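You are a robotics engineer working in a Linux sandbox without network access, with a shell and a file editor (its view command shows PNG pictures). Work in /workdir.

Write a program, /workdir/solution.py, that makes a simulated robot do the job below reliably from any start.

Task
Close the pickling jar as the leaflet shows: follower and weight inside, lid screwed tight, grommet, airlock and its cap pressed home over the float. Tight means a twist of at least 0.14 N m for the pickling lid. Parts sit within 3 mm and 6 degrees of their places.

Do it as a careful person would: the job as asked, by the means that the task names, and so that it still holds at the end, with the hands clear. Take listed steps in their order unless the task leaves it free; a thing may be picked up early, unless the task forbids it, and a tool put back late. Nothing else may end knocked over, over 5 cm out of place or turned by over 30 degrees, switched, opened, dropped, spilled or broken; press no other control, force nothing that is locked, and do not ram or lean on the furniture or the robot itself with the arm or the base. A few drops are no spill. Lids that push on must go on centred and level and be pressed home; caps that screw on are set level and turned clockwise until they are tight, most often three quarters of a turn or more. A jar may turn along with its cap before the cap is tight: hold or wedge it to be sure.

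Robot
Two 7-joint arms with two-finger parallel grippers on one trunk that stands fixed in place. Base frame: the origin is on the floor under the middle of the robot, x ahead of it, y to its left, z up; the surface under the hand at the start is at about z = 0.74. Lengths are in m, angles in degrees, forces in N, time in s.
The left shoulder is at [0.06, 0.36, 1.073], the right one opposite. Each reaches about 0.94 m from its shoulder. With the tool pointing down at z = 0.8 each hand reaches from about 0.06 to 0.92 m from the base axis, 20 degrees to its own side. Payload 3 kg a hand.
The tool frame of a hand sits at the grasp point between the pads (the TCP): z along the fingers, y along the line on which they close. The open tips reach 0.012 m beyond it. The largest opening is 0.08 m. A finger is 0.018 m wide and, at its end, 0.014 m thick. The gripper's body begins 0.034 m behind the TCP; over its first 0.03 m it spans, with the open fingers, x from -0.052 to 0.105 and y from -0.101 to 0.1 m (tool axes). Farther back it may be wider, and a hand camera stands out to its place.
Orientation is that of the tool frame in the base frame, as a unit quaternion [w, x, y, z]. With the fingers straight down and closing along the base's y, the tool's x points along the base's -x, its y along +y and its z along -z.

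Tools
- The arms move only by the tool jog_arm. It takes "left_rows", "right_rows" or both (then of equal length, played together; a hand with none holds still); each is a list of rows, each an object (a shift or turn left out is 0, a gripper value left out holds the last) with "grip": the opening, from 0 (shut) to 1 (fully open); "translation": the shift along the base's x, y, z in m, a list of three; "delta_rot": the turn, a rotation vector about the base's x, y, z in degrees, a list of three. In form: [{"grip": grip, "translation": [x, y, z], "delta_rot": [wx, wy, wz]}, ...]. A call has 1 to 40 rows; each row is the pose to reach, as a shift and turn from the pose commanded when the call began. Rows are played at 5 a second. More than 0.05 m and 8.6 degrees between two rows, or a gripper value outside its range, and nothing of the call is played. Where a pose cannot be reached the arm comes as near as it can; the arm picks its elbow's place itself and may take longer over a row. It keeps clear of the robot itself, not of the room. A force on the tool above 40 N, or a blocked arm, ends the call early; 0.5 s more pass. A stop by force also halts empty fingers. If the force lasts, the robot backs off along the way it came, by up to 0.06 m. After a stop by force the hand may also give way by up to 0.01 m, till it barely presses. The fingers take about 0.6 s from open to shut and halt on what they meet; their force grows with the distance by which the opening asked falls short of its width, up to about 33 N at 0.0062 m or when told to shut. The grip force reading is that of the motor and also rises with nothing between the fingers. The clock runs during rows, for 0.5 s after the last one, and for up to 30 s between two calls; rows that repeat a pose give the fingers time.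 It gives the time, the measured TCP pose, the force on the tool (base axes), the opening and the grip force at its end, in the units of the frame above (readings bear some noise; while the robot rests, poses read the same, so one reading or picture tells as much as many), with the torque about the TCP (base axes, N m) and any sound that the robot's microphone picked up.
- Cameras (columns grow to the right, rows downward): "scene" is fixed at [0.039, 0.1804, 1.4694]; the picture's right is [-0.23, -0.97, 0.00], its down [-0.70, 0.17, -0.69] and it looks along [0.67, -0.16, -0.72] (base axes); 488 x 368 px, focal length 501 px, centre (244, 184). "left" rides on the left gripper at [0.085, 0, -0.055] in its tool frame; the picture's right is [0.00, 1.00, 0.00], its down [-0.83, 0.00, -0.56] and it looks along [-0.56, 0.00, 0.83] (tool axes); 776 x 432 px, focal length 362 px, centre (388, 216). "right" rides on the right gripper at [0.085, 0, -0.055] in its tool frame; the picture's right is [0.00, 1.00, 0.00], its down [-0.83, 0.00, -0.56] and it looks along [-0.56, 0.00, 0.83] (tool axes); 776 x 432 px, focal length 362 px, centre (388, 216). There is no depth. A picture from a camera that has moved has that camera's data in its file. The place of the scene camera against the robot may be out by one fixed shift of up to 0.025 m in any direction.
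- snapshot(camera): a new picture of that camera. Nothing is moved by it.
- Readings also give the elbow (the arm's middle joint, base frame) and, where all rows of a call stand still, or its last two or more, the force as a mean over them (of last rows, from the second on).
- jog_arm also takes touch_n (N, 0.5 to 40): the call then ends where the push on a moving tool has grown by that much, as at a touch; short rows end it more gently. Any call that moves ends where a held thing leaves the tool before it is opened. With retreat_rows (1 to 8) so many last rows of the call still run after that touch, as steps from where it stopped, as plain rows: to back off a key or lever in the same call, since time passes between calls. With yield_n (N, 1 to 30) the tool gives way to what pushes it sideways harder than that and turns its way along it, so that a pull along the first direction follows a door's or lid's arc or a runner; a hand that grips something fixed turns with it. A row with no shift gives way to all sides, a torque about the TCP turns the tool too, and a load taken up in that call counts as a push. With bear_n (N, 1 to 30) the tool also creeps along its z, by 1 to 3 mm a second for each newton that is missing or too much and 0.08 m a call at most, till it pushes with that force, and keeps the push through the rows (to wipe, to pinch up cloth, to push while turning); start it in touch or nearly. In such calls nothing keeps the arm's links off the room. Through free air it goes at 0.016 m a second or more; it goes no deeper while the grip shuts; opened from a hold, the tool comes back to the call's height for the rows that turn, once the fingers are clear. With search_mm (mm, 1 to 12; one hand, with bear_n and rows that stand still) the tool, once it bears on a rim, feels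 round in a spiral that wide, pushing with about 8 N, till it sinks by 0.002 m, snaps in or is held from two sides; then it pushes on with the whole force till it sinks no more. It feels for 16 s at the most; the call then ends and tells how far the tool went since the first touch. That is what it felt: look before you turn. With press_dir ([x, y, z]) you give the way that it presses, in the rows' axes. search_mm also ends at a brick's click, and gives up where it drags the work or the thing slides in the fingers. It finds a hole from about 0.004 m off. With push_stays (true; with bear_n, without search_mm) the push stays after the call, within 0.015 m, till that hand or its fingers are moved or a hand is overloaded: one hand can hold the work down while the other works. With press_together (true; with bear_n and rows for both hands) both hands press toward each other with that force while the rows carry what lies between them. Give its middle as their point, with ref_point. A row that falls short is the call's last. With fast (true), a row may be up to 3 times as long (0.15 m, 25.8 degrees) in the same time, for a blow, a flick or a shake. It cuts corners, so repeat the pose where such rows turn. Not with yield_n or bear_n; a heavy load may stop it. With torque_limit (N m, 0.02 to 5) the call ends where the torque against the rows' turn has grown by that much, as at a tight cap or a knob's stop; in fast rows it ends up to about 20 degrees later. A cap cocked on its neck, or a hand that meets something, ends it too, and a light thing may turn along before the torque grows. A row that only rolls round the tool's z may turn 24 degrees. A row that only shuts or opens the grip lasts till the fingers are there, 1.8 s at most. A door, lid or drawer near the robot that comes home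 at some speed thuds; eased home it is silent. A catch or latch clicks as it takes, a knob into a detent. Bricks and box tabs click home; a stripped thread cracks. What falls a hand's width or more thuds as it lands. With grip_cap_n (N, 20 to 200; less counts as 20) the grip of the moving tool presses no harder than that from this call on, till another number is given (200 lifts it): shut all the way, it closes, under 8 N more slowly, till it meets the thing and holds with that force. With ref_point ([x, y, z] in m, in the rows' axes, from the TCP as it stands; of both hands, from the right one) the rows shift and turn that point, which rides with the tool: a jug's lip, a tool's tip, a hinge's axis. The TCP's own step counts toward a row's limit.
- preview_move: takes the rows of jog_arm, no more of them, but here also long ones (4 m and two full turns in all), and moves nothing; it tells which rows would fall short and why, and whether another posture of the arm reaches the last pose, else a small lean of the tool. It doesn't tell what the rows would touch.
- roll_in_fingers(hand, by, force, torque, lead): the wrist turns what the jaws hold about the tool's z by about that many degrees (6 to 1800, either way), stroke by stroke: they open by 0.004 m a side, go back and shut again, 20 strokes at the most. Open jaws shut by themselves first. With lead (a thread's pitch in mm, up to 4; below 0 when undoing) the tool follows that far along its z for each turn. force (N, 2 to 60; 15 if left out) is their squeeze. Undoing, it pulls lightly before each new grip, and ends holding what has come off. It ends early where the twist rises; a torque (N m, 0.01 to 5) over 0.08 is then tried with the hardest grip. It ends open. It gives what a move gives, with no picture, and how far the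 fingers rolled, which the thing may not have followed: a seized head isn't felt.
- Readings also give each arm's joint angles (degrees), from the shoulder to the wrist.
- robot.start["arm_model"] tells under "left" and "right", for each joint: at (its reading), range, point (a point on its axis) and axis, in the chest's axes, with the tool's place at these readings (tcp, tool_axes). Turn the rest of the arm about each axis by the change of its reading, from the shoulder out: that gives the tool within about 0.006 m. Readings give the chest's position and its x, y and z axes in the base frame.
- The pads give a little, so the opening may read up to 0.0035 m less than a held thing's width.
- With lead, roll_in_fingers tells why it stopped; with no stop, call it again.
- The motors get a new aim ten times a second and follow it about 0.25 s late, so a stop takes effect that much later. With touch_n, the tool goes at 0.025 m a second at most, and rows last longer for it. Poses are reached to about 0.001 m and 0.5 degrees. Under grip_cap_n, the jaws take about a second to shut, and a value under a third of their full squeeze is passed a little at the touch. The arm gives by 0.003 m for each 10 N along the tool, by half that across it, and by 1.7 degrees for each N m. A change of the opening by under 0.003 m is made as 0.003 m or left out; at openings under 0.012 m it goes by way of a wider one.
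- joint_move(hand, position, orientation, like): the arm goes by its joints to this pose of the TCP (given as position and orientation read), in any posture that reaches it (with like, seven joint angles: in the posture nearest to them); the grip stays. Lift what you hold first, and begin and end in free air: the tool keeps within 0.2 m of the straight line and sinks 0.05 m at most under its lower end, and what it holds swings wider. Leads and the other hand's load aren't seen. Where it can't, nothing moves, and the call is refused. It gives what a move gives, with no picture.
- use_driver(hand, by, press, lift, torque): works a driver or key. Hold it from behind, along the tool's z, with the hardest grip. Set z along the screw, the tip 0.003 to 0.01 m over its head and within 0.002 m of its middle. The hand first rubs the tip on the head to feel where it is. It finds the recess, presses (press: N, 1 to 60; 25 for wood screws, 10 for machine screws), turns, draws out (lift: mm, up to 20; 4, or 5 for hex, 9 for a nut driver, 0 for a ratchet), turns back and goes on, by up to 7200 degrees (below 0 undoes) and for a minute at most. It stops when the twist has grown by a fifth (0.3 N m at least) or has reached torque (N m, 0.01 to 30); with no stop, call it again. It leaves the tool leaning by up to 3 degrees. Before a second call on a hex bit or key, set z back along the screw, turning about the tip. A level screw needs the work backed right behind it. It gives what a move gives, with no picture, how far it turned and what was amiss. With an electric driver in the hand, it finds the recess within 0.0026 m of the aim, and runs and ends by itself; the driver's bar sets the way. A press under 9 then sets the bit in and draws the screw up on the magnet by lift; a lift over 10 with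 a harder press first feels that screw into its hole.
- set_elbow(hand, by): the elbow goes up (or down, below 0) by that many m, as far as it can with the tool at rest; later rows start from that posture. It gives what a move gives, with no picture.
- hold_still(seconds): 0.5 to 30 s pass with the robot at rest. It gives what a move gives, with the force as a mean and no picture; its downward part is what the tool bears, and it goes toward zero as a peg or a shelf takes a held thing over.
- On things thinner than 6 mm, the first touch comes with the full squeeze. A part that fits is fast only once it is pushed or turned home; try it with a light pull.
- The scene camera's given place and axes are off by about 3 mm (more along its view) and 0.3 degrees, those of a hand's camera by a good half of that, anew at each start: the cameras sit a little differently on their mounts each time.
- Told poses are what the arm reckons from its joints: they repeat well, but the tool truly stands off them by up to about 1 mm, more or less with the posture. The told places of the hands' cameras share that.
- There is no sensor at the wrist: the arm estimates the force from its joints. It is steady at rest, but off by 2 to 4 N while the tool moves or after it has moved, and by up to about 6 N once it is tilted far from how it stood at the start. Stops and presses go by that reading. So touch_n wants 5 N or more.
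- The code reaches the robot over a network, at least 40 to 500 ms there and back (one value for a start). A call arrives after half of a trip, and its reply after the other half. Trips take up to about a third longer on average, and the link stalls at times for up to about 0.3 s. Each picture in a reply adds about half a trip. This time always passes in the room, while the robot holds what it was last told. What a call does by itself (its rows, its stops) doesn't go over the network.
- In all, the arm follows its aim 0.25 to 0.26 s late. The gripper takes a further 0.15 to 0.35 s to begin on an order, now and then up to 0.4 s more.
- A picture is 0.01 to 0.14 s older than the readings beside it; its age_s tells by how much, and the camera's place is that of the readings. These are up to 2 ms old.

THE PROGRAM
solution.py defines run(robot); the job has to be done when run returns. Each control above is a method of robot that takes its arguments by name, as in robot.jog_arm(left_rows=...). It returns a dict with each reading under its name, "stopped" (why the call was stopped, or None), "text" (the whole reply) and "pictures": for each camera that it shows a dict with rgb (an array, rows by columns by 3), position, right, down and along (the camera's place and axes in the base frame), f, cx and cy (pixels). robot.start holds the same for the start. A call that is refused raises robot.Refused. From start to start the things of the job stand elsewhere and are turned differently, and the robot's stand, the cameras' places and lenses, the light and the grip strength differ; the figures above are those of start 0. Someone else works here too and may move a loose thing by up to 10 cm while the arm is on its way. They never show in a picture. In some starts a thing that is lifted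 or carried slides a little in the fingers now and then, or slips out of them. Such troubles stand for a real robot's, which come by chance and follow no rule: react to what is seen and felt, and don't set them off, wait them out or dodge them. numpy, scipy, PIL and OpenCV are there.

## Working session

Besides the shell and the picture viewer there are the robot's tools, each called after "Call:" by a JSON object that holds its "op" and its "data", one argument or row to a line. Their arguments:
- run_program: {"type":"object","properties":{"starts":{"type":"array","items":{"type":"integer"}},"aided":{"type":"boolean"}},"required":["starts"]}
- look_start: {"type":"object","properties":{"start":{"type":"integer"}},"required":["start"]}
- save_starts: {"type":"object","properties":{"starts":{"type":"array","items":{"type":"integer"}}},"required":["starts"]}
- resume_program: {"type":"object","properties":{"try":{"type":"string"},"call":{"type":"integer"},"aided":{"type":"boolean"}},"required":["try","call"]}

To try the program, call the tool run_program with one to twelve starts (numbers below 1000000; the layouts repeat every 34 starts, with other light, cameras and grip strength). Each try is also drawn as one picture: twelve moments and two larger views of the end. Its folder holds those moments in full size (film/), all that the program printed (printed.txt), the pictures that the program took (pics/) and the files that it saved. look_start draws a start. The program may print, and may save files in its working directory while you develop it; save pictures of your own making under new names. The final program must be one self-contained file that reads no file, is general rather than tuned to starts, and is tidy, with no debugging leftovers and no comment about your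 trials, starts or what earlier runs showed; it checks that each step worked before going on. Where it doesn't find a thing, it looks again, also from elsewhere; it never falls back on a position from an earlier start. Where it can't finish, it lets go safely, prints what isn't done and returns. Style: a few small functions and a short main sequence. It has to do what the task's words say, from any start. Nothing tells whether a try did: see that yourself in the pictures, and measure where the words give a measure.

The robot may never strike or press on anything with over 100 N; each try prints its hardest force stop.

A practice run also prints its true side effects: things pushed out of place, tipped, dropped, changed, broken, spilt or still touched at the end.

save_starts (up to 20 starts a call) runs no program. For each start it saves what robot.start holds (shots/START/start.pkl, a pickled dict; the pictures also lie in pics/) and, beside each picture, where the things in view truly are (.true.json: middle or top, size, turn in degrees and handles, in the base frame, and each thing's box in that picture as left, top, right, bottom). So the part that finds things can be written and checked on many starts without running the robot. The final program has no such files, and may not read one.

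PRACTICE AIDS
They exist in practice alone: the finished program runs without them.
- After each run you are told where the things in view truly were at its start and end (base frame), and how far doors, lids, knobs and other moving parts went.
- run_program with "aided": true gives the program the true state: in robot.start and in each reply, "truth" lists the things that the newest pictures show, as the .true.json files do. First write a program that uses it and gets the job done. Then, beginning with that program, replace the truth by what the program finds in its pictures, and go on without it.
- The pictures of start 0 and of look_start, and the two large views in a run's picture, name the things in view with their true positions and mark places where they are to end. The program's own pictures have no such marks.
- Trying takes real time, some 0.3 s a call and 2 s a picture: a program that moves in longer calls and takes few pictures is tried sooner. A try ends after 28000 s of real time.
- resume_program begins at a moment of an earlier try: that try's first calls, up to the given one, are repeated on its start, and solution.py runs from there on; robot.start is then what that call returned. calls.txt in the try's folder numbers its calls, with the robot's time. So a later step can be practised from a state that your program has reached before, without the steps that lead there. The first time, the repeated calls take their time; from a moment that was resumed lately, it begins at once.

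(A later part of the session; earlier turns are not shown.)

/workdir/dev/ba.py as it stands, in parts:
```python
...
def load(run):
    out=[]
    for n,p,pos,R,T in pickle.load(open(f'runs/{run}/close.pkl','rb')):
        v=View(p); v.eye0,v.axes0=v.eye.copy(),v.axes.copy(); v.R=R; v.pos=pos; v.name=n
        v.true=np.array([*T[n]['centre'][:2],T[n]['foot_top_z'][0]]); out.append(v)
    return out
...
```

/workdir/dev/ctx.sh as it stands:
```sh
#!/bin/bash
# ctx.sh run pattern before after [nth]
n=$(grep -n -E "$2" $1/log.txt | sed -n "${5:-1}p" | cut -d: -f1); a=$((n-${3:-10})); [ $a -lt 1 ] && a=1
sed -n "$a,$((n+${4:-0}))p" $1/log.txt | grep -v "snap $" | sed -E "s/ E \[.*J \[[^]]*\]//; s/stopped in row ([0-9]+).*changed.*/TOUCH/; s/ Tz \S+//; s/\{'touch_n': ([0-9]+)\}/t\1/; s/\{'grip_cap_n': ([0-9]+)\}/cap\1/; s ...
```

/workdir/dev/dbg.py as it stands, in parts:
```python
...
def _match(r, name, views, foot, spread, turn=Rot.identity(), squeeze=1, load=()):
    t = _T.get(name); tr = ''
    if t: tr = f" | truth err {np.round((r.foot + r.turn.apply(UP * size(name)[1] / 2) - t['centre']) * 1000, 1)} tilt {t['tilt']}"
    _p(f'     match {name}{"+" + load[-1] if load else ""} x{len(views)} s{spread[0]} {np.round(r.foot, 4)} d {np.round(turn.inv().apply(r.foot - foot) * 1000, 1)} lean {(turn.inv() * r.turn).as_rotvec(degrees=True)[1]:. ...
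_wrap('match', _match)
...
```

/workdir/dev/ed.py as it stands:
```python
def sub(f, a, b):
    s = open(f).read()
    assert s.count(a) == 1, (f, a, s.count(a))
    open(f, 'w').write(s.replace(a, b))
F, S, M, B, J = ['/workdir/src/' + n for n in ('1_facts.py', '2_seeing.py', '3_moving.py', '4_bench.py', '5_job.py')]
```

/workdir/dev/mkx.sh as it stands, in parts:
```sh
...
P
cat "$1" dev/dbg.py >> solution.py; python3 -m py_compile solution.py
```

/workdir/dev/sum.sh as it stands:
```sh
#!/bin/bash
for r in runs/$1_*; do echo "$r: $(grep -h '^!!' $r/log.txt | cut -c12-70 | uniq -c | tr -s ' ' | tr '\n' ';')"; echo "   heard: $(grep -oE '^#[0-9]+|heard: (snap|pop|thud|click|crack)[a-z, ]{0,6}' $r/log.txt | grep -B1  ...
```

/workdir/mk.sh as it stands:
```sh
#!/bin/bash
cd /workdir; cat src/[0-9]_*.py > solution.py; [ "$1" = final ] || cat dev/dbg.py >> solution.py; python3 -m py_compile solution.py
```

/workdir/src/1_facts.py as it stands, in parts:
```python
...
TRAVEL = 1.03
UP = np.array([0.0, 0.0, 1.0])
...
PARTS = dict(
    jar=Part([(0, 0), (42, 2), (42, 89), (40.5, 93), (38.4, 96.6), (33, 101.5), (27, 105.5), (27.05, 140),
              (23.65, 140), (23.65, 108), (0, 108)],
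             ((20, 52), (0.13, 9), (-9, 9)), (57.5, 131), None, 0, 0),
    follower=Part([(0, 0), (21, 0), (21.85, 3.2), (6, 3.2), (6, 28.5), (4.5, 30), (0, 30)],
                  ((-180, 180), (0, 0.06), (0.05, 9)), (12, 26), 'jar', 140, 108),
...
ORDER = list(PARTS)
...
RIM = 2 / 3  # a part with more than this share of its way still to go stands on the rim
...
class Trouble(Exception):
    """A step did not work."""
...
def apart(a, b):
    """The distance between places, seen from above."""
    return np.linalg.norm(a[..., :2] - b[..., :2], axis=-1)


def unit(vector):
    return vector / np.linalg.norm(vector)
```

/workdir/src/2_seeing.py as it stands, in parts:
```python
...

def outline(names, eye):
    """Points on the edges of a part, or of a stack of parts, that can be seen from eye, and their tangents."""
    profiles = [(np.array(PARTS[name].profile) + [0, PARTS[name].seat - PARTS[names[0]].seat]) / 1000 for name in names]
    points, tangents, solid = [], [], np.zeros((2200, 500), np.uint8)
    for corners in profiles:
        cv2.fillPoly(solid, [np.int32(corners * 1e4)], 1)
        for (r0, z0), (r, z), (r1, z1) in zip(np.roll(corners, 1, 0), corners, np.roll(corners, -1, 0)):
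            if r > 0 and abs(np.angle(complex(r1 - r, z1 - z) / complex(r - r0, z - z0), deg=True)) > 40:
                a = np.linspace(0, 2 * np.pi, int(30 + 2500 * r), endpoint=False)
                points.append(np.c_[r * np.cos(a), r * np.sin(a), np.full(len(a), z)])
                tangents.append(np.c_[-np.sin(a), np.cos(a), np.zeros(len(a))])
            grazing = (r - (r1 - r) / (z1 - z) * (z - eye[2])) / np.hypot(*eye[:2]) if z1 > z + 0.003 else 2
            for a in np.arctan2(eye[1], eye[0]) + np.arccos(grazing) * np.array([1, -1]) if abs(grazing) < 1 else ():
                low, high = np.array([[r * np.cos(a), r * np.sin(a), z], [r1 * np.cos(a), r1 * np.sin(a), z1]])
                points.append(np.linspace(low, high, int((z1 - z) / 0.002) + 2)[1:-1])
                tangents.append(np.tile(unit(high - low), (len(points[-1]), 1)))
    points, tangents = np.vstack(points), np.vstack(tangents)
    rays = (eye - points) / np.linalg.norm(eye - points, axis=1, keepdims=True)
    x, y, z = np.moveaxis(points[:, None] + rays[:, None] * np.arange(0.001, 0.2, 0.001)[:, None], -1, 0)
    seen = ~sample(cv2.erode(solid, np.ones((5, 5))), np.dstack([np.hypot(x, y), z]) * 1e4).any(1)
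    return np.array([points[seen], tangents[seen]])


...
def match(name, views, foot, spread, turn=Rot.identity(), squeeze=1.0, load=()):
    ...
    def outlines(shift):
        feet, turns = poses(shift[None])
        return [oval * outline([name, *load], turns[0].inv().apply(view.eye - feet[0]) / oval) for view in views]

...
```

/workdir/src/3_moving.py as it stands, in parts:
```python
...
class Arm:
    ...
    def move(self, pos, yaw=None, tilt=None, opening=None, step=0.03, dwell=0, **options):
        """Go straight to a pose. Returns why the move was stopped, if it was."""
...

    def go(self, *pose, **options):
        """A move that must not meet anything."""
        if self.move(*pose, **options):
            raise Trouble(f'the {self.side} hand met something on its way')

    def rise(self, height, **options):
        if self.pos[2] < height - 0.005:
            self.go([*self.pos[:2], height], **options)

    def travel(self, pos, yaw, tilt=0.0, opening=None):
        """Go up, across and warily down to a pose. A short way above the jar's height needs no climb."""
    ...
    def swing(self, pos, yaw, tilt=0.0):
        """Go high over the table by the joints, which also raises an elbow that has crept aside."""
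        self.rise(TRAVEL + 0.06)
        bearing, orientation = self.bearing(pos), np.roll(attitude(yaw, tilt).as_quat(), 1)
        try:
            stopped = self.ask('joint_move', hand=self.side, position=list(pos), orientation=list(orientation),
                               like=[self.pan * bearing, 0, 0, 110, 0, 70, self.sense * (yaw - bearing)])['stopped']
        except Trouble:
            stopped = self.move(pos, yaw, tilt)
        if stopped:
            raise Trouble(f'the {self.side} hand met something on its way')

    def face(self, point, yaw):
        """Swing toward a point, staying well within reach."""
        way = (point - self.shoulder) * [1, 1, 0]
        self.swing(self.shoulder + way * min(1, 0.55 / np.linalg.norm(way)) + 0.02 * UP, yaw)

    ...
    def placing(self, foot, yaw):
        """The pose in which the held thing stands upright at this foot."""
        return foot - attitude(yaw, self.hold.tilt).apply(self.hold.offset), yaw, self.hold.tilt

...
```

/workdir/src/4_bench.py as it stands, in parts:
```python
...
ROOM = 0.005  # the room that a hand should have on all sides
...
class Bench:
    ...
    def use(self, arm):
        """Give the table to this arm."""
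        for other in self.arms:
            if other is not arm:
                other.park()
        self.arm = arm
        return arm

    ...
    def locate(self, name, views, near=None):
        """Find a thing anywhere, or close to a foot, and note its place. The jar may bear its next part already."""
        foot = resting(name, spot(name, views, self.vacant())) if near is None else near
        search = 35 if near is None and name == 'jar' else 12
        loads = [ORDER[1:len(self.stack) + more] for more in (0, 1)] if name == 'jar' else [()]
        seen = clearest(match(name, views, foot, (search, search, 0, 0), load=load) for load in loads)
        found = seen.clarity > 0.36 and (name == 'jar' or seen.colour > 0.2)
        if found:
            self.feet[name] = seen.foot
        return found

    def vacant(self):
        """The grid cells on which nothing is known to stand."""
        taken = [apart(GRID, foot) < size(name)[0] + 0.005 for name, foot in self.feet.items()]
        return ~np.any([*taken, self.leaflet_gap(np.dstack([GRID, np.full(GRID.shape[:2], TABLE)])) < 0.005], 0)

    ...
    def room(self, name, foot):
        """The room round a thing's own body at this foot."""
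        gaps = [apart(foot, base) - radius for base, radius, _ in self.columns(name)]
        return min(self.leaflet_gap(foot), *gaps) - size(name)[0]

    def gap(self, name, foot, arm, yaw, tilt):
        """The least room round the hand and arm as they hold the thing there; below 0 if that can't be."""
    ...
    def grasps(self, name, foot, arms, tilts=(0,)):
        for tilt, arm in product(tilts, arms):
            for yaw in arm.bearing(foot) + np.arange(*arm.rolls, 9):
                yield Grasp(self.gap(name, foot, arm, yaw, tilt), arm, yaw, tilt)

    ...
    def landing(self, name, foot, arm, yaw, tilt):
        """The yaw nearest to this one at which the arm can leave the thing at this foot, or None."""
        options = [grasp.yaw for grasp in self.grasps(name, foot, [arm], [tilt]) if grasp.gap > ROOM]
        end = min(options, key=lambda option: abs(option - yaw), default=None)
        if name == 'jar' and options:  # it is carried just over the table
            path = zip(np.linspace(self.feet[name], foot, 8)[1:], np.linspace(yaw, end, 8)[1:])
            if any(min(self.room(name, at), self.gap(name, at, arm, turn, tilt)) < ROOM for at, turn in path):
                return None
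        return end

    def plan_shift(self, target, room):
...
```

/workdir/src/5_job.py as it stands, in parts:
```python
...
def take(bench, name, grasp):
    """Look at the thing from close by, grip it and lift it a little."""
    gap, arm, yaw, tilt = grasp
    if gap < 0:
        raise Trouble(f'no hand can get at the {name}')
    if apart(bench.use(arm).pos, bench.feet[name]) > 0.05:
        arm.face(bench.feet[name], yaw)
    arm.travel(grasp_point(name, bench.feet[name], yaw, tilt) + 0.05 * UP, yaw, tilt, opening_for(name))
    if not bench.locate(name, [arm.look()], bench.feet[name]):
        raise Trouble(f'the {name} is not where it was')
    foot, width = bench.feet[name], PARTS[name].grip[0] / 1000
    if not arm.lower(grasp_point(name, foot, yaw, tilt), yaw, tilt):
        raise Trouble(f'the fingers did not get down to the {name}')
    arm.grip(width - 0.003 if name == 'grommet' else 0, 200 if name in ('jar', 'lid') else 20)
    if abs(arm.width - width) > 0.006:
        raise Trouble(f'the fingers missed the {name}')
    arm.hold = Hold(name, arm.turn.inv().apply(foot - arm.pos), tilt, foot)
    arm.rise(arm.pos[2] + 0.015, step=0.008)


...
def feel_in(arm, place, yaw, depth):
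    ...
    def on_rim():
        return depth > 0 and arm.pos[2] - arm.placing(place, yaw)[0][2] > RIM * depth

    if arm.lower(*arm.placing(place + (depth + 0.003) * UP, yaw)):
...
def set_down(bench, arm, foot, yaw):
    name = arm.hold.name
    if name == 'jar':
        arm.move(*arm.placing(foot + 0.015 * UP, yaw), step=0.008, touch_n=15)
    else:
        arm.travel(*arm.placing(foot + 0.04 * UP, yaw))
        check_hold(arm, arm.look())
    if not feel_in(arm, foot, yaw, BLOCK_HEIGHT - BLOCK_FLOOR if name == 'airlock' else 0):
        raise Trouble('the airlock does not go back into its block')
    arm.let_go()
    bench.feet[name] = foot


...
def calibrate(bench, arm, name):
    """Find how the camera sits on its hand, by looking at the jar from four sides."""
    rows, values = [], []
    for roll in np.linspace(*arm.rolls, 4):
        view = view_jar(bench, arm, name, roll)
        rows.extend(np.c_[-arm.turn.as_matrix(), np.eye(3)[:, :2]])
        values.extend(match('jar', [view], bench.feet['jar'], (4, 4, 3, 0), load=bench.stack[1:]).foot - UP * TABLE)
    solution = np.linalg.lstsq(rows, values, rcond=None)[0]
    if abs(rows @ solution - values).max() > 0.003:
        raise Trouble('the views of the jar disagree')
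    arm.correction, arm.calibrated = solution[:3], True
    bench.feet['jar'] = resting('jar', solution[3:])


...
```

```bash
cd /workdir && PYTHONPATH=dev python3 - <<'P'
from ed import *
sub(S,'''def outline(names, eye):
    """Points on the edges of a part, or of a stack of parts, that can be seen from eye, and their tangents."""
    profiles = [(np.array(PARTS[name].profile) + [0, PARTS[name].seat - PARTS[names[0]].seat]) / 1000 for name in names]
''','''def outline(stack, eye):
    """Points on the edges that eye sees of a stack of parts, given as names and heights in mm, and their tangents."""
    profiles = [(np.array(PARTS[name].profile) + [0, height]) / 1000 for name, height in stack]
''')
sub(S,"outline([name, *load], ","outline([(name, 0), *load], ")
sub(B,'''        loads = [ORDER[1:len(self.stack) + more] for more in (0, 1)] if name == 'jar' else [()]
''','''        loads = self.loads() if name == 'jar' else [()]
''')
sub(B,'''"""Find a thing anywhere, or close to a foot, and note its place. The jar may bear its next part already."""''','''"""Find a thing anywhere, or close to a foot, and note its place."""''')
sub(B,'''    def vacant(self):''','''    def loads(self):
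        """What the jar may bear: the parts in place, without or with the next one, which may stand proud."""
        fixed = [(name, PARTS[name].seat) for name in self.stack[1:]]
        return [fixed] + [[*fixed, (name, PARTS[name].seat + proud)]
                          for name in ORDER[len(self.stack):][:1] for proud in (0, 3, 6)]

    def vacant(self):''')
sub(J,"load=bench.stack[1:])","load=bench.loads()[0])")
# arrival checks
sub(M,'''    def go(self, *pose, **options):
        """A move that must not meet anything."""
        if self.move(*pose, **options):
            raise Trouble(f'the {self.side} hand met something on its way')
''','''    def go(self, pos, *turn, **options):
        """A move that has to arrive without meeting anything."""
        if self.move(pos, *turn, **options) or np.linalg.norm(self.pos - pos) > 0.02:
            raise Trouble(f'the {self.side} hand did not get to its place')
''')
sub(M,'''        self.rise(TRAVEL + 0.06)
        bearing,''','''        self.rise(TRAVEL)
        if self.pos[2] < TRAVEL + 0.04:
            self.go(self.pos + 0.06 * (UP + unit(self.shoulder - self.pos)))
        bearing,''')
sub(M,'''    def face(self, point, yaw):''','''    def face(self, point, yaw, tilt):''')
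sub(M,'''+ 0.02 * UP, yaw)''','''+ 0.02 * UP, yaw, tilt)''')
sub(J,'''    if apart(bench.use(arm).pos, bench.feet[name]) > 0.05:
        arm.face(bench.feet[name], yaw)
''','''    bench.use(arm).face(bench.feet[name], yaw, tilt)
''')
sub(J,'''        arm.travel(*arm.placing(foot + 0.04 * UP, yaw))
''','''        arm.face(foot, yaw, arm.hold.tilt)
        arm.travel(*arm.placing(foot + 0.04 * UP, yaw))
''')
sub(J,'''        return depth > 0 and arm.pos[2] - arm.placing(place, yaw)[0][2] > RIM * depth
''','''        return arm.pos[2] - arm.placing(place, yaw)[0][2] > max(RIM * depth, 0.005)
''')
sub(J,'''raise Trouble('the airlock does not go back into its block')''','''raise Trouble(f'the {name} does not come down to rest')''')
sub(B,'''        options = [grasp.yaw for grasp in self.grasps(name, foot, [arm], [tilt]) if grasp.gap > ROOM]
        end = min(options, key=lambda option: abs(option - yaw), default=None)
        if name == 'jar' and options:  # it is carried just over the table
            path = zip(np.linspace(self.feet[name], foot, 8)[1:], np.linspace(yaw, end, 8)[1:])
            if any(min(self.room(name, at), self.gap(name, at, arm, turn, tilt)) < ROOM for at, turn in path):
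                return None
        return end
''','''        gaps = {grasp.yaw: grasp.gap for grasp in self.grasps(name, foot, [arm], [tilt])}
        end = max(gaps, key=lambda option: min(gaps[option], 4 * ROOM) - 1e-5 * abs(option - yaw))
        if name == 'jar':  # it is carried just over the table
            path = zip(np.linspace(self.feet[name], foot, 8)[1:], np.linspace(yaw, end, 8)[1:])
            if any(min(self.room(name, at), self.gap(name, at, arm, turn, tilt)) < ROOM for at, turn in path):
                return None
        return end if gaps[end] > ROOM else None
''')
sub(B,'''"""The yaw nearest to this one at which the arm can leave the thing at this foot, or None."""''','''"""A roomy yaw, near this one if can be, at which the arm can leave the thing at this foot, or None."""''')
sub('dev/dbg.py','''{"+" + load[-1] if load else ""}''','''{"+%s@%s" % load[-1] if load else ""}''')
P
cat dev/plan.py; (time python3 dev/plan.py $(seq 0 33)) 2>&1 | cut -c1-230 | tail -60
```

```text
from lib import *
def make(s):
    T=layout(s); b=Bench(Fake(s))
    b.feet={n:resting(n,T[n]['centre']) for n in ORDER}
    b.block=resting('block',T['airlock']['centre'])
    a=np.radians(T['leaflet']['yaw']+270); f=np.array([np.cos(a),np.sin(a)])
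    b.leaflet=(np.array(T['leaflet']['centre'][:2])+0.096*f,f)
    xs=[p[0] for p in b.feet.values()]; ys=[p[1] for p in b.feet.values()]
    b.inland=np.minimum(GRID[...,0]-(min(xs)-0.05),(max(ys)+0.05)-GRID[...,1])
    return b
def sim(b, disturb=None):
    out=[]; ok=True
    for k,name in enumerate(ORDER[1:]):
        if disturb and disturb[0]==k: out.append(disturb[1](b))
        for _ in range(8):
            plan=next(filter(None,(b.plan_shift(n,r) for n in ORDER if n in b.feet for r in (0.014,0.008))),None)
            if not plan: break
            n,g,foot,yaw=plan
            out.append(f'<{n} {apart(foot,b.feet[n])*1000:.0f}mm {g.arm.side[0]} t{g.tilt} g{g.gap*1000:.0f} dy{yaw-g.yaw:.0f}>')
            b.feet[n]=foot; b.arm=g.arm
        try: g=b.best_grasp(name,b.builders())
        except Trouble: out.append('NO BUILDER'); return False,out
        g.arm.calibrated=True; b.arm=g.arm
        out.append(f'{name[:3]} {g.arm.side[0]}{g.gap*1000:.0f}'+('!!' if g.gap<0 else '!' if g.gap<ROOM else ''))
        ok&=g.gap>0
        del b.feet[name]; b.stack.append(name)
    return ok,out
if __name__=='__main__':
    for s in map(int,sys.argv[1:]):
        t=time.time(); ok,out=sim(make(s)); print(s,'ok ' if ok else 'BAD',f'{time.time()-t:.0f}s',' '.join(out),flush=True)
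0 ok  7s <follower 96mm r t30 g16 dy-19> <cap 35mm r t0 g29 dy-3> fol r18 wei r24 lid r30 gro r37 air r28 flo r33 cap r15
1 ok  1s <lid 57mm l t-12 g22 dy-49> fol l22 wei r22 lid r16 gro r17 air r28 flo r42 cap r26
2 ok  1s <weight 29mm l t-12 g22 dy-28> fol l44 wei l18 lid l22 gro l34 air l28 flo l20 cap l35
3 ok  7s <lid 66mm l t-20 g10 dy-45> <float 19mm l t30 g17 dy-1> fol l45 wei l37 lid l15 gro l13 air l28 flo r16 cap r26
4 ok  2s <follower 53mm l t-20 g38 dy17> fol l18 wei l17 lid l28 gro l30 air l28 flo l24 cap l48
5 ok  0s fol l27 wei r39 lid r49 gro r16 air r28 flo r46 cap r38
6 ok  0s fol l51 wei r36 lid r19 gro r18 air r28 flo r30 cap r41
7 ok  0s fol l34 wei l31 lid l49 gro l48 air l28 flo l47 cap l48
8 ok  10s <jar 46mm r t-12 g25 dy1> <follower 167mm l t-20 g16 dy85> fol r14 wei r47 lid r32 gro r16 air r28 flo r66 cap r44
9 ok  1s <weight 43mm l t-20 g19 dy15> fol l19 wei r15 lid l41 gro l21 air l22 flo r16 cap r20
10 ok  5s <follower 124mm l t-20 g29 dy-8> fol r16 wei r24 lid r12 gro r36 air r28 flo r37 cap r13
11 ok  5s <weight 31mm l t-12 g28 dy7> <float 38mm l t30 g16 dy-263> fol l32 wei r16 lid r17 gro l20 air l14 flo l14 cap l34
12 ok  0s fol l14 wei l32 lid r39 gro r4! air r28 flo r24 cap r48
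13 ok  34s <jar 63mm l t-12 g24 dy-4> <follower 101mm r t38 g9 dy-55> <float 156mm r t0 g18 dy-212> fol r16 wei r20 lid r32 gro r48 air r20 flo r14 cap r48
14 ok  3s <cap 43mm l t0 g31 dy8> fol r47 wei l36 lid l28 gro l5 air l28 flo l17 cap l12
15 ok  0s fol l42 wei l6 lid l12 gro l20 air l25 flo l56 cap l48
16 ok  0s fol r32 wei l17 lid l49 gro r16 air r28 flo r26 cap r28
17 ok  0s fol l29 wei l31 lid l17 gro l38 air l28 flo l28 cap l46
18 ok  1s <follower 47mm l t-12 g18 dy27> fol l16 wei r14 lid r49 gro r31 air r28 flo l66 cap l36
19 ok  0s fol l29 wei l40 lid r23 gro r17 air r28 flo r59 cap r44
20 ok  16s <jar 46mm l t0 g109 dy-1> <weight 93mm l t30 g12 dy99> fol l34 wei l15 lid l5 gro l44 air l9 flo l15 cap l33
21 ok  0s fol l18 wei l37 lid l17 gro l42 air l28 flo l66 cap l48
22 ok  2s <follower 22mm l t-12 g31 dy-0> <lid 51mm l t-12 g17 dy-55> fol l25 wei l38 lid l18 gro l23 air l28 flo l8 cap l34
23 ok  0s fol l44 wei l23 lid l39 gro l21 air l28 flo l29 cap l24
24 ok  12s <grommet 16mm l t-12 g12 dy26> <float 18mm l t-12 g15 dy10> <float 67mm l t-12 g17 dy-72> fol r7 wei r25 lid r39 gro r16 air r28 flo l17 cap l48
25 ok  4s <follower 23mm l t-20 g22 dy-1> <float 25mm l t20 g15 dy-11> fol r15 wei r28 lid l22 gro l5! air l28 flo r15 cap r37
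26 ok  1s fol l25 wei l43 lid r32 gro r39 air r28 flo r66 cap r15
27 ok  2s <lid 66mm l t-20 g17 dy-28> fol r31 wei r34 lid l18 gro l26 air l28 flo l65 cap l31
28 ok  7s <jar 38mm l t0 g70 dy3> <follower 60mm r t-20 g14 dy71> fol r15 wei r37 lid l7 gro l38 air l28 flo l46 cap l39
29 ok  19s <follower 189mm l t38 g13 dy-0> <lid 30mm l t0 g16 dy-56> fol r16 wei r32 lid r16 gro r13 air r28 flo r7 cap r41
30 ok  6s <weight 91mm l t-20 g12 dy-21> fol r29 wei r16 lid r41 gro r20 air r28 flo r66 cap r21
31 ok  3s <follower 33mm r t-12 g21 dy0> <lid 26mm r t-12 g38 dy-1> <float 35mm r t-12 g17 dy17> fol r19 wei r30 lid r21 gro r16 air r28 flo r16 cap r39
32 ok  7s fol l36 <lid 62mm l t-20 g10 dy-34> wei r16 lid l15 gro r36 air r28 flo r17 cap r37
33 ok  21s <weight 155mm r t-12 g5 dy-7> <grommet 9mm r t12 g8 dy-0> fol r32 wei l17 lid l33 gro r14 air r28 flo r66 cap r33

real	3m2.872s
user	3m2.852s
sys	0m0.102s
```

```bash
cd /workdir && ./mk.sh
```

```text
(no output)
```

Call:
{"op": "run_program", "data": {
  "starts": [9,11,28,13,20,22,29,33,23,27,30,32],
  "aided": true
}}

```text
start 9: the program ran to its end; ended at 779 s after 438 calls; force stops 0; side effects: none; picture: runs/040_start9/film.png
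truly, at the start (base frame, m): pickling jar middle [0.51, 0.068, 0.81], turned 100.0 degrees; pickle follower middle [0.616, 0.004, 0.755], turned -174.0 degrees; pickling weight middle [0.798, -0.023, 0.749], turned -159.0 degrees; airlock float middle [0.588, -0.074, 0.755], turned 157.0 degrees; pickling lid middle [0.703, 0.076, 0.751], turned 128.0 degrees; rubber grommet middle [0.393, 0.079, 0.749], turned -80.0 degrees; airlock middle [0.447, -0.038, 0.777], turned 180.0 degrees; airlock cap middle [0.454, 0.168, 0.746], turned -31.0 degrees; pickling jar leaflet middle [0.634, -0.257, 0.873], turned 165.0 degrees; drying block middle [0.447, -0.038, 0.75], turned 180.0 degrees
truly, at the end (base frame, m): pickling jar middle [0.513, 0.067, 0.81], turned 87.0 degrees; pickle follower middle [0.513, 0.066, 0.863], turned 116.0 degrees; pickling weight middle [0.513, 0.066, 0.861], turned -57.0 degrees; airlock float middle [0.513, 0.067, 0.929], turned 171.0 degrees; pickling lid middle [0.513, 0.067, 0.878], turned -164.0 degrees; rubber grommet middle [0.513, 0.067, 0.89], turned -163.0 degrees; airlock middle [0.513, 0.067, 0.916], turned 139.0 degrees; airlock cap middle [0.513, 0.067, 0.946], turned 25.0 degrees
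The jar is closed.

start 11: the program ran to its end; ended at 1061 s after 542 calls; force stops 0; side effects: none; picture: runs/040_start11/film.png
truly, at the start (base frame, m): pickling jar middle [0.543, 0.04, 0.81], turned 91.0 degrees; pickle follower middle [0.688, -0.039, 0.755], turned -74.0 degrees; pickling weight middle [0.775, -0.001, 0.749], turned 110.0 degrees; airlock float middle [0.518, 0.125, 0.755], turned -133.0 degrees; pickling lid middle [0.552, -0.074, 0.751], turned 57.0 degrees; rubber grommet middle [0.467, -0.117, 0.749], turned -14.0 degrees; airlock middle [0.448, -0.004, 0.777], turned -173.0 degrees; airlock cap middle [0.363, -0.025, 0.746], turned -144.0 degrees; pickling jar leaflet middle [0.593, -0.27, 0.873], turned 179.0 degrees; drying block middle [0.448, -0.004, 0.75], turned -173.0 degrees
truly, at the end (base frame, m): pickling jar middle [0.551, 0.037, 0.81], turned 66.0 degrees; pickle follower middle [0.55, 0.037, 0.863], turned 124.0 degrees; pickling weight middle [0.55, 0.038, 0.861], turned -43.0 degrees; airlock float middle [0.551, 0.038, 0.929], turned 141.0 degrees; pickling lid middle [0.551, 0.037, 0.878], turned -40.0 degrees; rubber grommet middle [0.551, 0.037, 0.89], turned -13.0 degrees; airlock middle [0.551, 0.037, 0.916], turned 80.0 degrees; airlock cap middle [0.551, 0.037, 0.946], turned 80.0 degrees
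The jar is closed.

start 28: the program ran to its end; ended at 921 s after 456 calls; force stops 0; side effects: none; picture: runs/040_start28/film.png
truly, at the start (base frame, m): pickling jar middle [0.694, 0.032, 0.81], turned -176.0 degrees; pickle follower middle [0.812, -0.013, 0.755], turned 2.0 degrees; pickling weight middle [0.529, 0.185, 0.749], turned -37.0 degrees; airlock float middle [0.456, 0.169, 0.755], turned 1.0 degrees; pickling lid middle [0.645, 0.161, 0.751], turned 170.0 degrees; rubber grommet middle [0.602, -0.071, 0.749], turned 166.0 degrees; airlock middle [0.475, 0.044, 0.777], turned -145.0 degrees; airlock cap middle [0.493, -0.087, 0.746], turned 132.0 degrees; pickling jar leaflet middle [0.716, -0.27, 0.873], turned 177.0 degrees; drying block middle [0.475, 0.044, 0.75], turned -145.0 degrees
truly, at the end (base frame, m): pickling jar middle [0.717, 0.07, 0.81], turned 164.0 degrees; pickle follower middle [0.716, 0.07, 0.863], turned 98.0 degrees; pickling weight middle [0.717, 0.07, 0.861], turned 26.0 degrees; airlock float middle [0.717, 0.07, 0.929], turned -85.0 degrees; pickling lid middle [0.717, 0.07, 0.878], turned -116.0 degrees; rubber grommet middle [0.717, 0.07, 0.89], turned 99.0 degrees; airlock middle [0.717, 0.07, 0.916], turned 142.0 degrees; airlock cap middle [0.717, 0.07, 0.946], turned 62.0 degrees
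The jar is closed.

start 13: the program ran to its end; ended at 952 s after 491 calls; force stops 0; side effects: none; picture: runs/040_start13/film.png
truly, at the start (base frame, m): pickling jar middle [0.691, -0.145, 0.81], turned -97.0 degrees; pickle follower middle [0.868, -0.045, 0.755], turned 84.0 degrees; pickling weight middle [0.791, -0.147, 0.749], turned 123.0 degrees; airlock float middle [0.767, -0.246, 0.755], turned -153.0 degrees; pickling lid middle [0.536, -0.059, 0.751], turned 26.0 degrees; rubber grommet middle [0.718, -0.03, 0.749], turned -92.0 degrees; airlock middle [0.551, -0.174, 0.777], turned 158.0 degrees; airlock cap middle [0.498, 0.044, 0.746], turned -30.0 degrees; pickling jar leaflet middle [0.747, -0.421, 0.873], turned -167.0 degrees; drying block middle [0.551, -0.174, 0.75], turned 158.0 degrees
truly, at the end (base frame, m): pickling jar middle [0.677, -0.184, 0.81], turned -175.0 degrees; pickle follower middle [0.677, -0.184, 0.863], turned 63.0 degrees; pickling weight middle [0.676, -0.183, 0.861], turned 166.0 degrees; airlock float middle [0.677, -0.185, 0.929], turned 7.0 degrees; pickling lid middle [0.677, -0.184, 0.878], turned -176.0 degrees; rubber grommet middle [0.677, -0.184, 0.89], turned -21.0 degrees; airlock middle [0.677, -0.184, 0.916], turned -118.0 degrees; airlock cap middle [0.677, -0.184, 0.946], turned 34.0 degrees
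The jar is closed.

start 20: the program ran to its end; ended at 888 s after 483 calls; force stops 0; side effects: none; picture: runs/040_start20/film.png
truly, at the start (base frame, m): pickling jar middle [0.628, 0.055, 0.81], turned 70.0 degrees; pickle follower middle [0.532, 0.19, 0.755], turned -88.0 degrees; pickling weight middle [0.865, 0.048, 0.749], turned -87.0 degrees; airlock float middle [0.544, -0.033, 0.755], turned -136.0 degrees; pickling lid middle [0.765, 0.025, 0.751], turned -145.0 degrees; rubber grommet middle [0.461, 0.204, 0.749], turned -21.0 degrees; airlock middle [0.489, 0.065, 0.777], turned 151.0 degrees; airlock cap middle [0.4, 0.044, 0.746], turned -128.0 degrees; pickling jar leaflet middle [0.603, -0.27, 0.873], turned 178.0 degrees; drying block middle [0.489, 0.065, 0.75], turned 151.0 degrees
truly, at the end (base frame, m): pickling jar middle [0.594, 0.048, 0.81], turned 41.0 degrees; pickle follower middle [0.593, 0.048, 0.863], turned 177.0 degrees; pickling weight middle [0.592, 0.048, 0.861], turned 116.0 degrees; airlock float middle [0.593, 0.048, 0.929], turned 71.0 degrees; pickling lid middle [0.594, 0.048, 0.878], turned -87.0 degrees; rubber grommet middle [0.594, 0.048, 0.89], turned -111.0 degrees; airlock middle [0.594, 0.048, 0.916], turned 74.0 degrees; airlock cap middle [0.594, 0.048, 0.946], turned 119.0 degrees
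The jar is closed.

start 22: the program ran to its end; ended at 868 s after 455 calls; force stops 0; side effects: none; picture: runs/040_start22/film.png
truly, at the start (base frame, m): pickling jar middle [0.723, 0.019, 0.81], turned 42.0 degrees; pickle follower middle [0.832, 0.237, 0.755], turned 69.0 degrees; pickling weight middle [0.583, 0.19, 0.749], turned -170.0 degrees; airlock float middle [0.672, 0.118, 0.755], turned 42.0 degrees; pickling lid middle [0.846, 0.145, 0.751], turned -71.0 degrees; rubber grommet middle [0.702, 0.198, 0.749], turned -153.0 degrees; airlock middle [0.599, 0.081, 0.777], turned 177.0 degrees; airlock cap middle [0.51, 0.065, 0.746], turned 52.0 degrees; pickling jar leaflet middle [0.681, -0.213, 0.873], turned -162.0 degrees; drying block middle [0.599, 0.081, 0.75], turned 177.0 degrees
truly, at the end (base frame, m): pickling jar middle [0.74, 0.016, 0.81], turned -11.0 degrees; pickle follower middle [0.74, 0.016, 0.863], turned -100.0 degrees; pickling weight middle [0.741, 0.015, 0.861], turned 64.0 degrees; airlock float middle [0.74, 0.016, 0.929], turned -63.0 degrees; pickling lid middle [0.74, 0.016, 0.878], turned -119.0 degrees; rubber grommet middle [0.74, 0.016, 0.89], turned 104.0 degrees; airlock middle [0.74, 0.016, 0.916], turned 87.0 degrees; airlock cap middle [0.74, 0.016, 0.946], turned -62.0 degrees
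The jar is closed.

start 29: the program ran to its end; ended at 323 s after 153 calls; force stops 0; side effects: none; picture: runs/040_start29/film.png
truly, at the start (base frame, m): pickling jar middle [0.697, -0.116, 0.81], turned 16.0 degrees; pickle follower middle [0.846, -0.026, 0.755], turned 112.0 degrees; pickling weight middle [0.633, -0.006, 0.749], turned -172.0 degrees; airlock float middle [0.691, -0.235, 0.755], turned -178.0 degrees; pickling lid middle [0.744, 0.039, 0.751], turned 34.0 degrees; rubber grommet middle [0.791, -0.164, 0.749], turned -97.0 degrees; airlock middle [0.52, -0.04, 0.777], turned 169.0 degrees; airlock cap middle [0.59, 0.081, 0.746], turned 60.0 degrees; pickling jar leaflet middle [0.644, -0.38, 0.873], turned -175.0 degrees; drying block middle [0.52, -0.04, 0.75], turned 169.0 degrees
truly, at the end (base frame, m): pickling jar middle [0.697, -0.116, 0.81], turned 16.0 degrees; pickle follower middle [0.845, -0.025, 0.755], turned 112.0 degrees; pickling weight middle [0.633, -0.006, 0.749], turned -172.0 degrees; airlock float middle [0.691, -0.235, 0.755], turned -178.0 degrees; pickling lid middle [0.744, 0.039, 0.751], turned 34.0 degrees; rubber grommet middle [0.791, -0.164, 0.749], turned -97.0 degrees; airlock middle [0.52, -0.04, 0.777], turned 169.0 degrees; airlock cap middle [0.59, 0.081, 0.746], turned 60.0 degrees
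Not done: follower, weight, lid, grommet, airlock, float, cap

start 33: the program ran to its end; ended at 2391 s after 1211 calls; force stops 0; side effects: none; picture: runs/040_start33/film.png
truly, at the start (base frame, m): pickling jar middle [0.674, -0.008, 0.81], turned 49.0 degrees; pickle follower middle [0.613, 0.132, 0.755], turned -29.0 degrees; pickling weight middle [0.809, -0.036, 0.749], turned 35.0 degrees; airlock float middle [0.471, 0.138, 0.755], turned -55.0 degrees; pickling lid middle [0.52, 0.072, 0.751], turned -170.0 degrees; rubber grommet middle [0.756, -0.113, 0.749], turned -58.0 degrees; airlock middle [0.43, -0.081, 0.777], turned -151.0 degrees; airlock cap middle [0.342, -0.086, 0.746], turned 13.0 degrees; pickling jar leaflet middle [0.607, -0.258, 0.873], turned -179.0 degrees; drying block middle [0.43, -0.081, 0.75], turned -151.0 degrees
truly, at the end (base frame, m): pickling jar middle [0.738, 0.022, 0.81], turned 22.0 degrees; pickle follower middle [0.739, 0.021, 0.863], turned -10.0 degrees; pickling weight middle [0.74, 0.021, 0.861], turned -139.0 degrees; airlock float middle [0.471, 0.138, 0.755], turned -55.0 degrees; pickling lid middle [0.738, 0.022, 0.878], turned -100.0 degrees; rubber grommet middle [0.738, 0.024, 0.898], turned 141.0 degrees; airlock middle [0.43, -0.081, 0.777], turned -151.0 degrees; airlock cap middle [0.342, -0.086, 0.746], turned 13.0 degrees
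Not done: grommet, airlock, float, cap

start 23: the program ran to its end; ended at 817 s after 451 calls; force stops 0; side effects: none; picture: runs/040_start23/film.png
truly, at the start (base frame, m): pickling jar middle [0.715, 0.138, 0.81], turned -36.0 degrees; pickle follower middle [0.579, 0.105, 0.755], turned 2.0 degrees; pickling weight middle [0.448, 0.129, 0.749], turned 89.0 degrees; airlock float middle [0.404, 0.048, 0.755], turned -81.0 degrees; pickling lid middle [0.68, -0.032, 0.751], turned 100.0 degrees; rubber grommet middle [0.465, -0.12, 0.749], turned -107.0 degrees; airlock middle [0.448, -0.026, 0.777], turned -148.0 degrees; airlock cap middle [0.339, -0.056, 0.746], turned 35.0 degrees; pickling jar leaflet middle [0.619, -0.271, 0.873], turned -177.0 degrees; drying block middle [0.448, -0.026, 0.75], turned -148.0 degrees
truly, at the end (base frame, m): pickling jar middle [0.724, 0.139, 0.81], turned -70.0 degrees; pickle follower middle [0.725, 0.138, 0.863], turned -137.0 degrees; pickling weight middle [0.726, 0.138, 0.861], turned -41.0 degrees; airlock float middle [0.724, 0.14, 0.929], turned -149.0 degrees; pickling lid middle [0.724, 0.139, 0.878], turned -168.0 degrees; rubber grommet middle [0.724, 0.139, 0.89], turned -99.0 degrees; airlock middle [0.724, 0.139, 0.916], turned 145.0 degrees; airlock cap middle [0.724, 0.139, 0.946], turned -11.0 degrees
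The jar is closed.

start 27: the program ran to its end; ended at 858 s after 435 calls; force stops 0; side effects: none; picture: runs/040_start27/film.png
truly, at the start (base frame, m): pickling jar middle [0.572, -0.12, 0.81], turned 165.0 degrees; pickle follower middle [0.717, -0.084, 0.755], turned 120.0 degrees; pickling weight middle [0.546, 0.08, 0.749], turned 70.0 degrees; airlock float middle [0.548, 0.156, 0.755], turned -18.0 degrees; pickling lid middle [0.813, 0.006, 0.751], turned -67.0 degrees; rubber grommet middle [0.637, 0.063, 0.749], turned -155.0 degrees; airlock middle [0.423, 0.006, 0.777], turned -153.0 degrees; airlock cap middle [0.645, -0.001, 0.746], turned 130.0 degrees; pickling jar leaflet middle [0.616, -0.333, 0.873], turned 170.0 degrees
truly, at the end (base frame, m): pickling jar middle [0.578, -0.124, 0.81], turned 153.0 degrees; pickle follower middle [0.579, -0.124, 0.863], turned 163.0 degrees; airlock float middle [0.579, -0.124, 0.929], turned -128.0 degrees; pickling lid middle [0.578, -0.124, 0.878], turned -36.0 degrees; rubber grommet middle [0.578, -0.124, 0.89], turned 126.0 degrees; airlock middle [0.578, -0.124, 0.916], turned 119.0 degrees; airlock cap middle [0.578, -0.124, 0.946], turned 83.0 degrees
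The jar is closed.

start 30: the program ran to its end; ended at 827 s after 446 calls; force stops 0; side effects: none; picture: runs/040_start30/film.png
truly, at the start (base frame, m): pickling jar middle [0.713, -0.108, 0.81], turned 81.0 degrees; pickle follower middle [0.559, -0.102, 0.755], turned 147.0 degrees; pickling weight middle [0.826, 0.007, 0.749], turned -137.0 degrees; airlock float middle [0.515, 0.047, 0.755], turned 17.0 degrees; pickling lid middle [0.575, -0.016, 0.751], turned 91.0 degrees; rubber grommet middle [0.46, -0.066, 0.749], turned 45.0 degrees; airlock middle [0.371, -0.082, 0.777], turned 158.0 degrees; airlock cap middle [0.356, -0.191, 0.746], turned 175.0 degrees; pickling jar leaflet middle [0.484, -0.368, 0.873], turned -178.0 degrees; drying block middle [0.371, -0.082, 0.75], turned 158.0 degrees
truly, at the end (base frame, m): pickling jar middle [0.728, -0.099, 0.81], turned 20.0 degrees; pickle follower middle [0.728, -0.099, 0.863], turned 147.0 degrees; pickling weight middle [0.728, -0.098, 0.861], turned 126.0 degrees; pickling lid middle [0.728, -0.099, 0.878], turned -26.0 degrees; rubber grommet middle [0.728, -0.099, 0.89], turned 110.0 degrees; airlock middle [0.728, -0.099, 0.916], turned -132.0 degrees; airlock cap middle [0.728, -0.099, 0.946], turned -120.0 degrees
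The jar is closed.

start 32: the program ran to its end; ended at 902 s after 482 calls; force stops 0; side effects: none; picture: runs/040_start32/film.png
truly, at the start (base frame, m): pickling jar middle [0.661, 0.029, 0.81], turned 63.0 degrees; pickle follower middle [0.775, 0.135, 0.755], turned 168.0 degrees; pickling weight middle [0.71, -0.072, 0.749], turned -61.0 degrees; airlock float middle [0.502, -0.019, 0.755], turned -155.0 degrees; pickling lid middle [0.824, 0.042, 0.751], turned 157.0 degrees; rubber grommet middle [0.735, -0.149, 0.749], turned -172.0 degrees; airlock middle [0.587, -0.107, 0.777], turned 141.0 degrees; airlock cap middle [0.495, 0.046, 0.746], turned 25.0 degrees; pickling jar leaflet middle [0.727, -0.313, 0.873], turned -172.0 degrees; drying block middle [0.587, -0.107, 0.75], turned 141.0 degrees
truly, at the end (base frame, m): pickling jar middle [0.656, 0.01, 0.81], turned 35.0 degrees; pickle follower middle [0.657, 0.01, 0.863], turned 114.0 degrees; pickling weight middle [0.657, 0.011, 0.861], turned -123.0 degrees; airlock float middle [0.655, 0.009, 0.929], turned -72.0 degrees; pickling lid middle [0.656, 0.01, 0.878], turned -149.0 degrees; rubber grommet middle [0.656, 0.01, 0.89], turned 9.0 degrees; airlock middle [0.656, 0.01, 0.916], turned -124.0 degrees; airlock cap middle [0.656, 0.01, 0.946], turned 111.0 degrees
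The jar is closed.
```

```bash
cd /workdir && dev/sum.sh 040
```

```text
runs/040_start11:  1 take the weight is not where it was;
   heard: #366 snap #419 snap #530 snap  | twists -0.02 0.00 0.23 0.24 0.26  | searches 3
runs/040_start13: 
   heard: #347 snap #398 snap #479 snap  | twists -0.02 0.05 0.12 0.04 0.01 -0.01 0.15 0.17 0.19 0.23 0.31  | searches 0
runs/040_start20: 
   heard: #337 snap #389 snap #471 snap  | twists -0.01 0.09 0.36 0.12 0.38  | searches 1
runs/040_start22: 
   heard: #309 snap #362 snap #443 snap  | twists 0.06 0.07 0.14 0.10 0.34 0.39  | searches 1
runs/040_start23:  2 line_up the weight slipped out of the fingers;
   heard: #306 snap #359 snap #439 snap  | twists 0.04 0.04 0.06 0.22 0.22 0.22  | searches 2
runs/040_start27: 
   heard: #289 snap #342 snap #423 snap  | twists 0.02 0.00 0.13 0.15 0.49  | searches 2
runs/040_start28: 
   heard: #311 snap #363 snap #444 snap  | twists 0.07 -0.02 0.14 0.15 0.33  | searches 1
runs/040_start29:  1 set_down the left hand did not get to its place; 5 recover the jar is not to be seen;
   heard:  | twists  | searches 0
runs/040_start30: 
   heard: #299 snap #351 snap #434 snap  | twists 0.01 0.02 0.03 0.06 0.01 0.11 0.09 0.32 0.40 0.27  | searches 1
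runs/040_start32:  1 take the follower is not where it was;
   heard: #336 snap #388 snap #470 snap  | twists 0.10 0.05 0.01 0.20 0.28 0.39  | searches 1
runs/040_start33:  1 take the grommet is not where it was; 1 feel_in the grommet slipped out of the fingers;
   heard: #299 thud  | twists 0.08 0.01 0.00 0.06 0.21 0.28 0.39  | searches 2
runs/040_start9: 
   heard: #292 snap #344 snap #426 snap  | twists -0.01 0.04 0.01 0.10 0.10 0.19 0.51  | searches 1
```

```bash
cd /workdir && W=300 dev/ctx.sh runs/040_start29 "TROUBLE" 16 40 1
```

```text
#17 46.1 l [0.5538, 0.1179, 1.0926] yaw 144.8 tilt 38.3,-0.0 F [-0.7, 1.9, 2.3] w 0.0799 g 0.1 SWING
#18 50.5 l [0.8463, -0.0251, 1.0299] yaw 145.0 tilt 37.7,0.2 F [-1.3, 1.2, 2.1] w 0.0281 g 0.0 
#19 59.5 l [0.847, -0.025, 0.8232] yaw 144.9 tilt 37.8,-0.3 F [-0.7, 1.3, 3.2] w 0.0281 g 0.0 t15
 match follower x1 s12 [ 0.8456 -0.0268 0.74 ] d [-2.8 -0.4 0. ] clar 1.11 col 0.87 | err [-0.4 -0.8 0. ] tilt 0
#22 63.5 l [0.8447, -0.0258, 0.7846] yaw 144.9 tilt 38.2,0.3 F [-2.4, 1.9, 3.2] w 0.0281 g 0.0 t7
#23 64.6 l [0.8429, -0.0259, 0.778] yaw 145.0 tilt 37.9,-0.3 F [-2.1, 0.8, 2.3] w 0.0281 g 0.0 t7
#24 65.6 l [0.844, -0.0257, 0.7755] yaw 144.5 tilt 37.7,0.2 F [-1.3, 0.6, 2.6] w 0.0281 g 0.0 t7
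#25 66.5 l [0.8437, -0.0257, 0.7719] yaw 145.0 tilt 38.4,-0.1 F [-1.2, 1.2, 3.0] w 0.0281 g 0.1 t7
#26 68.5 l [0.8437, -0.0257, 0.772] yaw 145.0 tilt 38.4,-0.1 F [-1.2, 1.2, 3.1] w 0.0112 g 18.5 cap20
#27 69.6 l [0.8434, -0.0253, 0.7863] yaw 145.0 tilt 38.4,-0.1 F [-0.5, 0.9, 2.4] w 0.0112 g 18.8 
>> set_down
#28 72.1 l [0.8443, -0.0246, 1.03] yaw 145.2 tilt 38.2,0.3 F [-1.9, 1.8, 1.2] w 0.0112 g 18.2 
#29 73.5 l [0.7897, 0.0011, 1.0926] yaw 145.1 tilt 38.3,-0.2 F [-1.2, 1.0, 2.7] w 0.0112 g 18.5 
#30 78.4 l [0.6532, 0.0521, 1.093] yaw -73.6 tilt 38.1,0.1 F [-1.2, -0.7, 0.0] w 0.0112 g 18.6 left hand out of reach, approached as far as the arm can: row 20 (row 20: the arm is stretched; short by 0.006 m and 6.0 degrees)
#31 79.2 l [0.6528, 0.0523, 1.0926] yaw -73.1 tilt 38.0,-0.0 F [-1.7, -0.8, -0.2] w 0.0112 g 18.7 left hand out of reach, approached as far as the arm can: row 1 (row 1: the arm is stretched; short by 0.005 m and 7.0 degrees)
!! TROUBLE set_down the left hand did not get to its place
PRINT Trouble with the follower: the left hand did not get to its place
>> recover
#32 82.3 l [0.3997, 0.0202, 1.1998] yaw -15.1 tilt 9.7,0.2 F [0.2, -0.6, 0.0] w 0.0112 g 19.0 
#35 86.5 l [0.4198, 0.0396, 1.2001] yaw -89.7 tilt 22.0,-0.1 F [-1.0, 0.5, 0.1] w 0.0112 g 18.5 SWING
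#38 90.5 l [0.6403, 0.0202, 1.1697] yaw -90.0 tilt 22.1,-0.2 F [-1.2, 0.1, 0.1] w 0.0112 g 18.5 SWING
#41 94.3 l [0.62, 0.1502, 1.1699] yaw -139.9 tilt 14.9,0.1 F [-1.4, 0.9, 0.6] w 0.0112 g 18.7 SWING
 leaflet (array([ 0.642, -0.284]), array([-0.06975647, 0.99756405]))
 spot float x4 [ 0.693 -0.239]
 match float x4 s12 [ 0.6923 -0.2366 0.74 ] d [-0.7 2.4 0. ] clar 0.79 col 0.41 | err [ 1.3 -1.6 0. ] tilt 0
 spot cap x4 [0.591 0.082]
 match cap x4 s12 [0.5903 0.0816 0.74 ] d [-0.7 -0.4 0. ] clar 1.71 col 0.89 | err [0.3 0.6 0.2] tilt 0
 spot grommet x4 [ 0.792 -0.164]
 match grommet x4 s12 [ 0.7922 -0.1656 0.74 ] d [ 0.2 -1.6 0. ] clar 0.79 col 0.36 | err [ 1.2 -1.6 0. ] tilt 0
 spot lid x4 [0.744 0.04 ]
 match lid x4 s12 [0.7451 0.0387 0.74 ] d [ 1.1 -1.3 0. ] clar 0.89 col 0.78 | err [ 1.1 -0.3 0. ] tilt 0
 spot weight x4 [ 0.633 -0.008]
 match weight x4 s12 [ 0.633 -0.0061 0.74 ] d [-0. 1.9 0. ] clar 1.21 col 0.72 | err [-0. -0.1 0. ] tilt 0
 spot jar x4 [ 0.705 -0.128]
 match jar x4 s35 [ 0.6997 -0.1208 0.74 ] d [-5.3 7.2 0. ] clar 0.34 col 0.48 | err [ 2.7 -4.8 0. ] tilt 0
 match jar+follower@108 x4 s35 [ 0.7006 -0.1207 0.74 ] d [-4.4 7.3 0. ] clar 0.29 col 0.48 | err [ 3.6 -4.7 0. ] tilt 0
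 match jar+follower@111 x4 s35 [ 0.6997 -0.1208 0.74 ] d [-5.3 7.2 0. ] clar 0.29 col 0.48 | err [ 2.7 -4.8 0. ] tilt 0
 match jar+follower@114 x4 s35 [ 0.6996 -0.1207 0.74 ] d [-5.4 7.3 0. ] clar 0.28 col 0.48 | err [ 2.6 -4.7 0. ] tilt 0
 spot airlock x4 [ 0.522 -0.041]
 match airlock x4 s12 [ 0.5194 -0.0401 0.744 ] d [-2.6 0.9 0. ] clar 0.86 col 0.64 | err [-0.6 -0.1 0. ] tilt 0
#44 103.3 l [0.4498, -0.1, 1.15] yaw -110.4 tilt 30.0,0.3 F [-2.2, -0.1, 0.3] w 0.0112 g 18.7 SWING
#47 107.1 l [0.7005, 0.1502, 1.1196] yaw -60.0 tilt 15.3,-0.1 F [-1.9, 0.0, 0.8] w 0.0112 g 18.1 SWING
#50 111.1 l [0.4498, 0.2, 1.1503] yaw -30.1 tilt 20.0,-0.0 F [0.0, 0.3, -0.3] w 0.0112 g 18.6 SWING
 leaflet (array([ 0.645, -0.284]), array([-0.06975647, 0.99756405]))
 spot float x7 [ 0.693 -0.239]
 match float x7 s12 [ 0.6918 -0.2365 0.74 ] d [-1.2 2.5 0. ] clar 0.77 col 0.37 | err [ 0.8 -1.5 0. ] tilt 0
 spot cap x7 [0.591 0.082]
 match cap x7 s12 [0.59 0.0817 0.74 ] d [-1. -0.3 0. ] clar 1.47 col 0.79 | err [-0. 0.7 0.2] tilt 0
 spot grommet x7 [ 0.792 -0.167]
```

```bash
cd /workdir && grep -n "^>>\|^!!" runs/040_start33/log.txt | cut -c1-90 | head -90
```

```text
1:>> install follower
2:>> recover
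36:>> take weight gap 5 right yaw 23 tilt -12
49:>> set_down
57:>> feel_in
65:>> take grommet gap 7 right yaw -79 tilt 12
79:>> set_down
88:>> feel_in
96:>> calibrate follower
130:>> calibrate follower
164:>> put_on follower
165:>> take follower gap 32 right yaw 69 tilt 0
179:>> line_up follower
190:>> drop_in
197:>> find_on_jar follower
212:>> install weight
213:>> put_on weight
214:>> take weight gap 18 left yaw 24 tilt 0
229:>> line_up weight
240:>> drop_in
247:>> find_on_jar weight
261:>> install lid
262:>> put_on lid
263:>> take lid gap 33 left yaw -32 tilt 0
277:>> line_up lid
288:>> feel_in
297:>> find_on_jar lid
312:>> screw lid
341:>> find_on_jar lid
356:>> screw lid
405:>> find_on_jar lid
420:>> install grommet
421:>> take grommet gap 6 right yaw 128 tilt 12
436:>> set_down
445:>> feel_in
453:>> put_on grommet
454:>> take grommet gap 15 right yaw -80 tilt 0
462:!! TROUBLE take the grommet is not where it was
464:>> recover
493:>> take jar gap 52 left yaw -31 tilt 0
508:>> set_down
510:>> feel_in
518:>> take grommet gap 15 right yaw 127 tilt 20
533:>> set_down
542:>> feel_in
550:>> put_on grommet
551:>> take grommet gap 17 right yaw -59 tilt 0
565:>> line_up grommet
577:>> feel_in
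581:!! TROUBLE feel_in the grommet slipped out of the fingers
583:>> recover
632:>> find_on_jar grommet
647:>> press grommet
666:>> find_on_jar grommet
681:>> press grommet
700:>> find_on_jar grommet
715:>> press grommet
734:>> find_on_jar grommet
749:>> press grommet
768:>> find_on_jar grommet
783:>> press grommet
802:>> find_on_jar grommet
817:>> press grommet
836:>> find_on_jar grommet
851:>> press grommet
871:>> recover
919:>> find_on_jar grommet
934:>> press grommet
953:>> find_on_jar grommet
968:>> press grommet
987:>> find_on_jar grommet
1002:>> press grommet
1021:>> find_on_jar grommet
1036:>> press grommet
1055:>> find_on_jar grommet
1070:>> press grommet
1089:>> find_on_jar grommet
1104:>> press grommet
1123:>> find_on_jar grommet
1138:>> press grommet
1158:>> recover
1206:>> find_on_jar grommet
1221:>> press grommet
1240:>> find_on_jar grommet
1255:>> press grommet
1274:>> find_on_jar grommet
1289:>> press grommet
1308:>> find_on_jar grommet
1323:>> press grommet
1342:>> find_on_jar grommet
```

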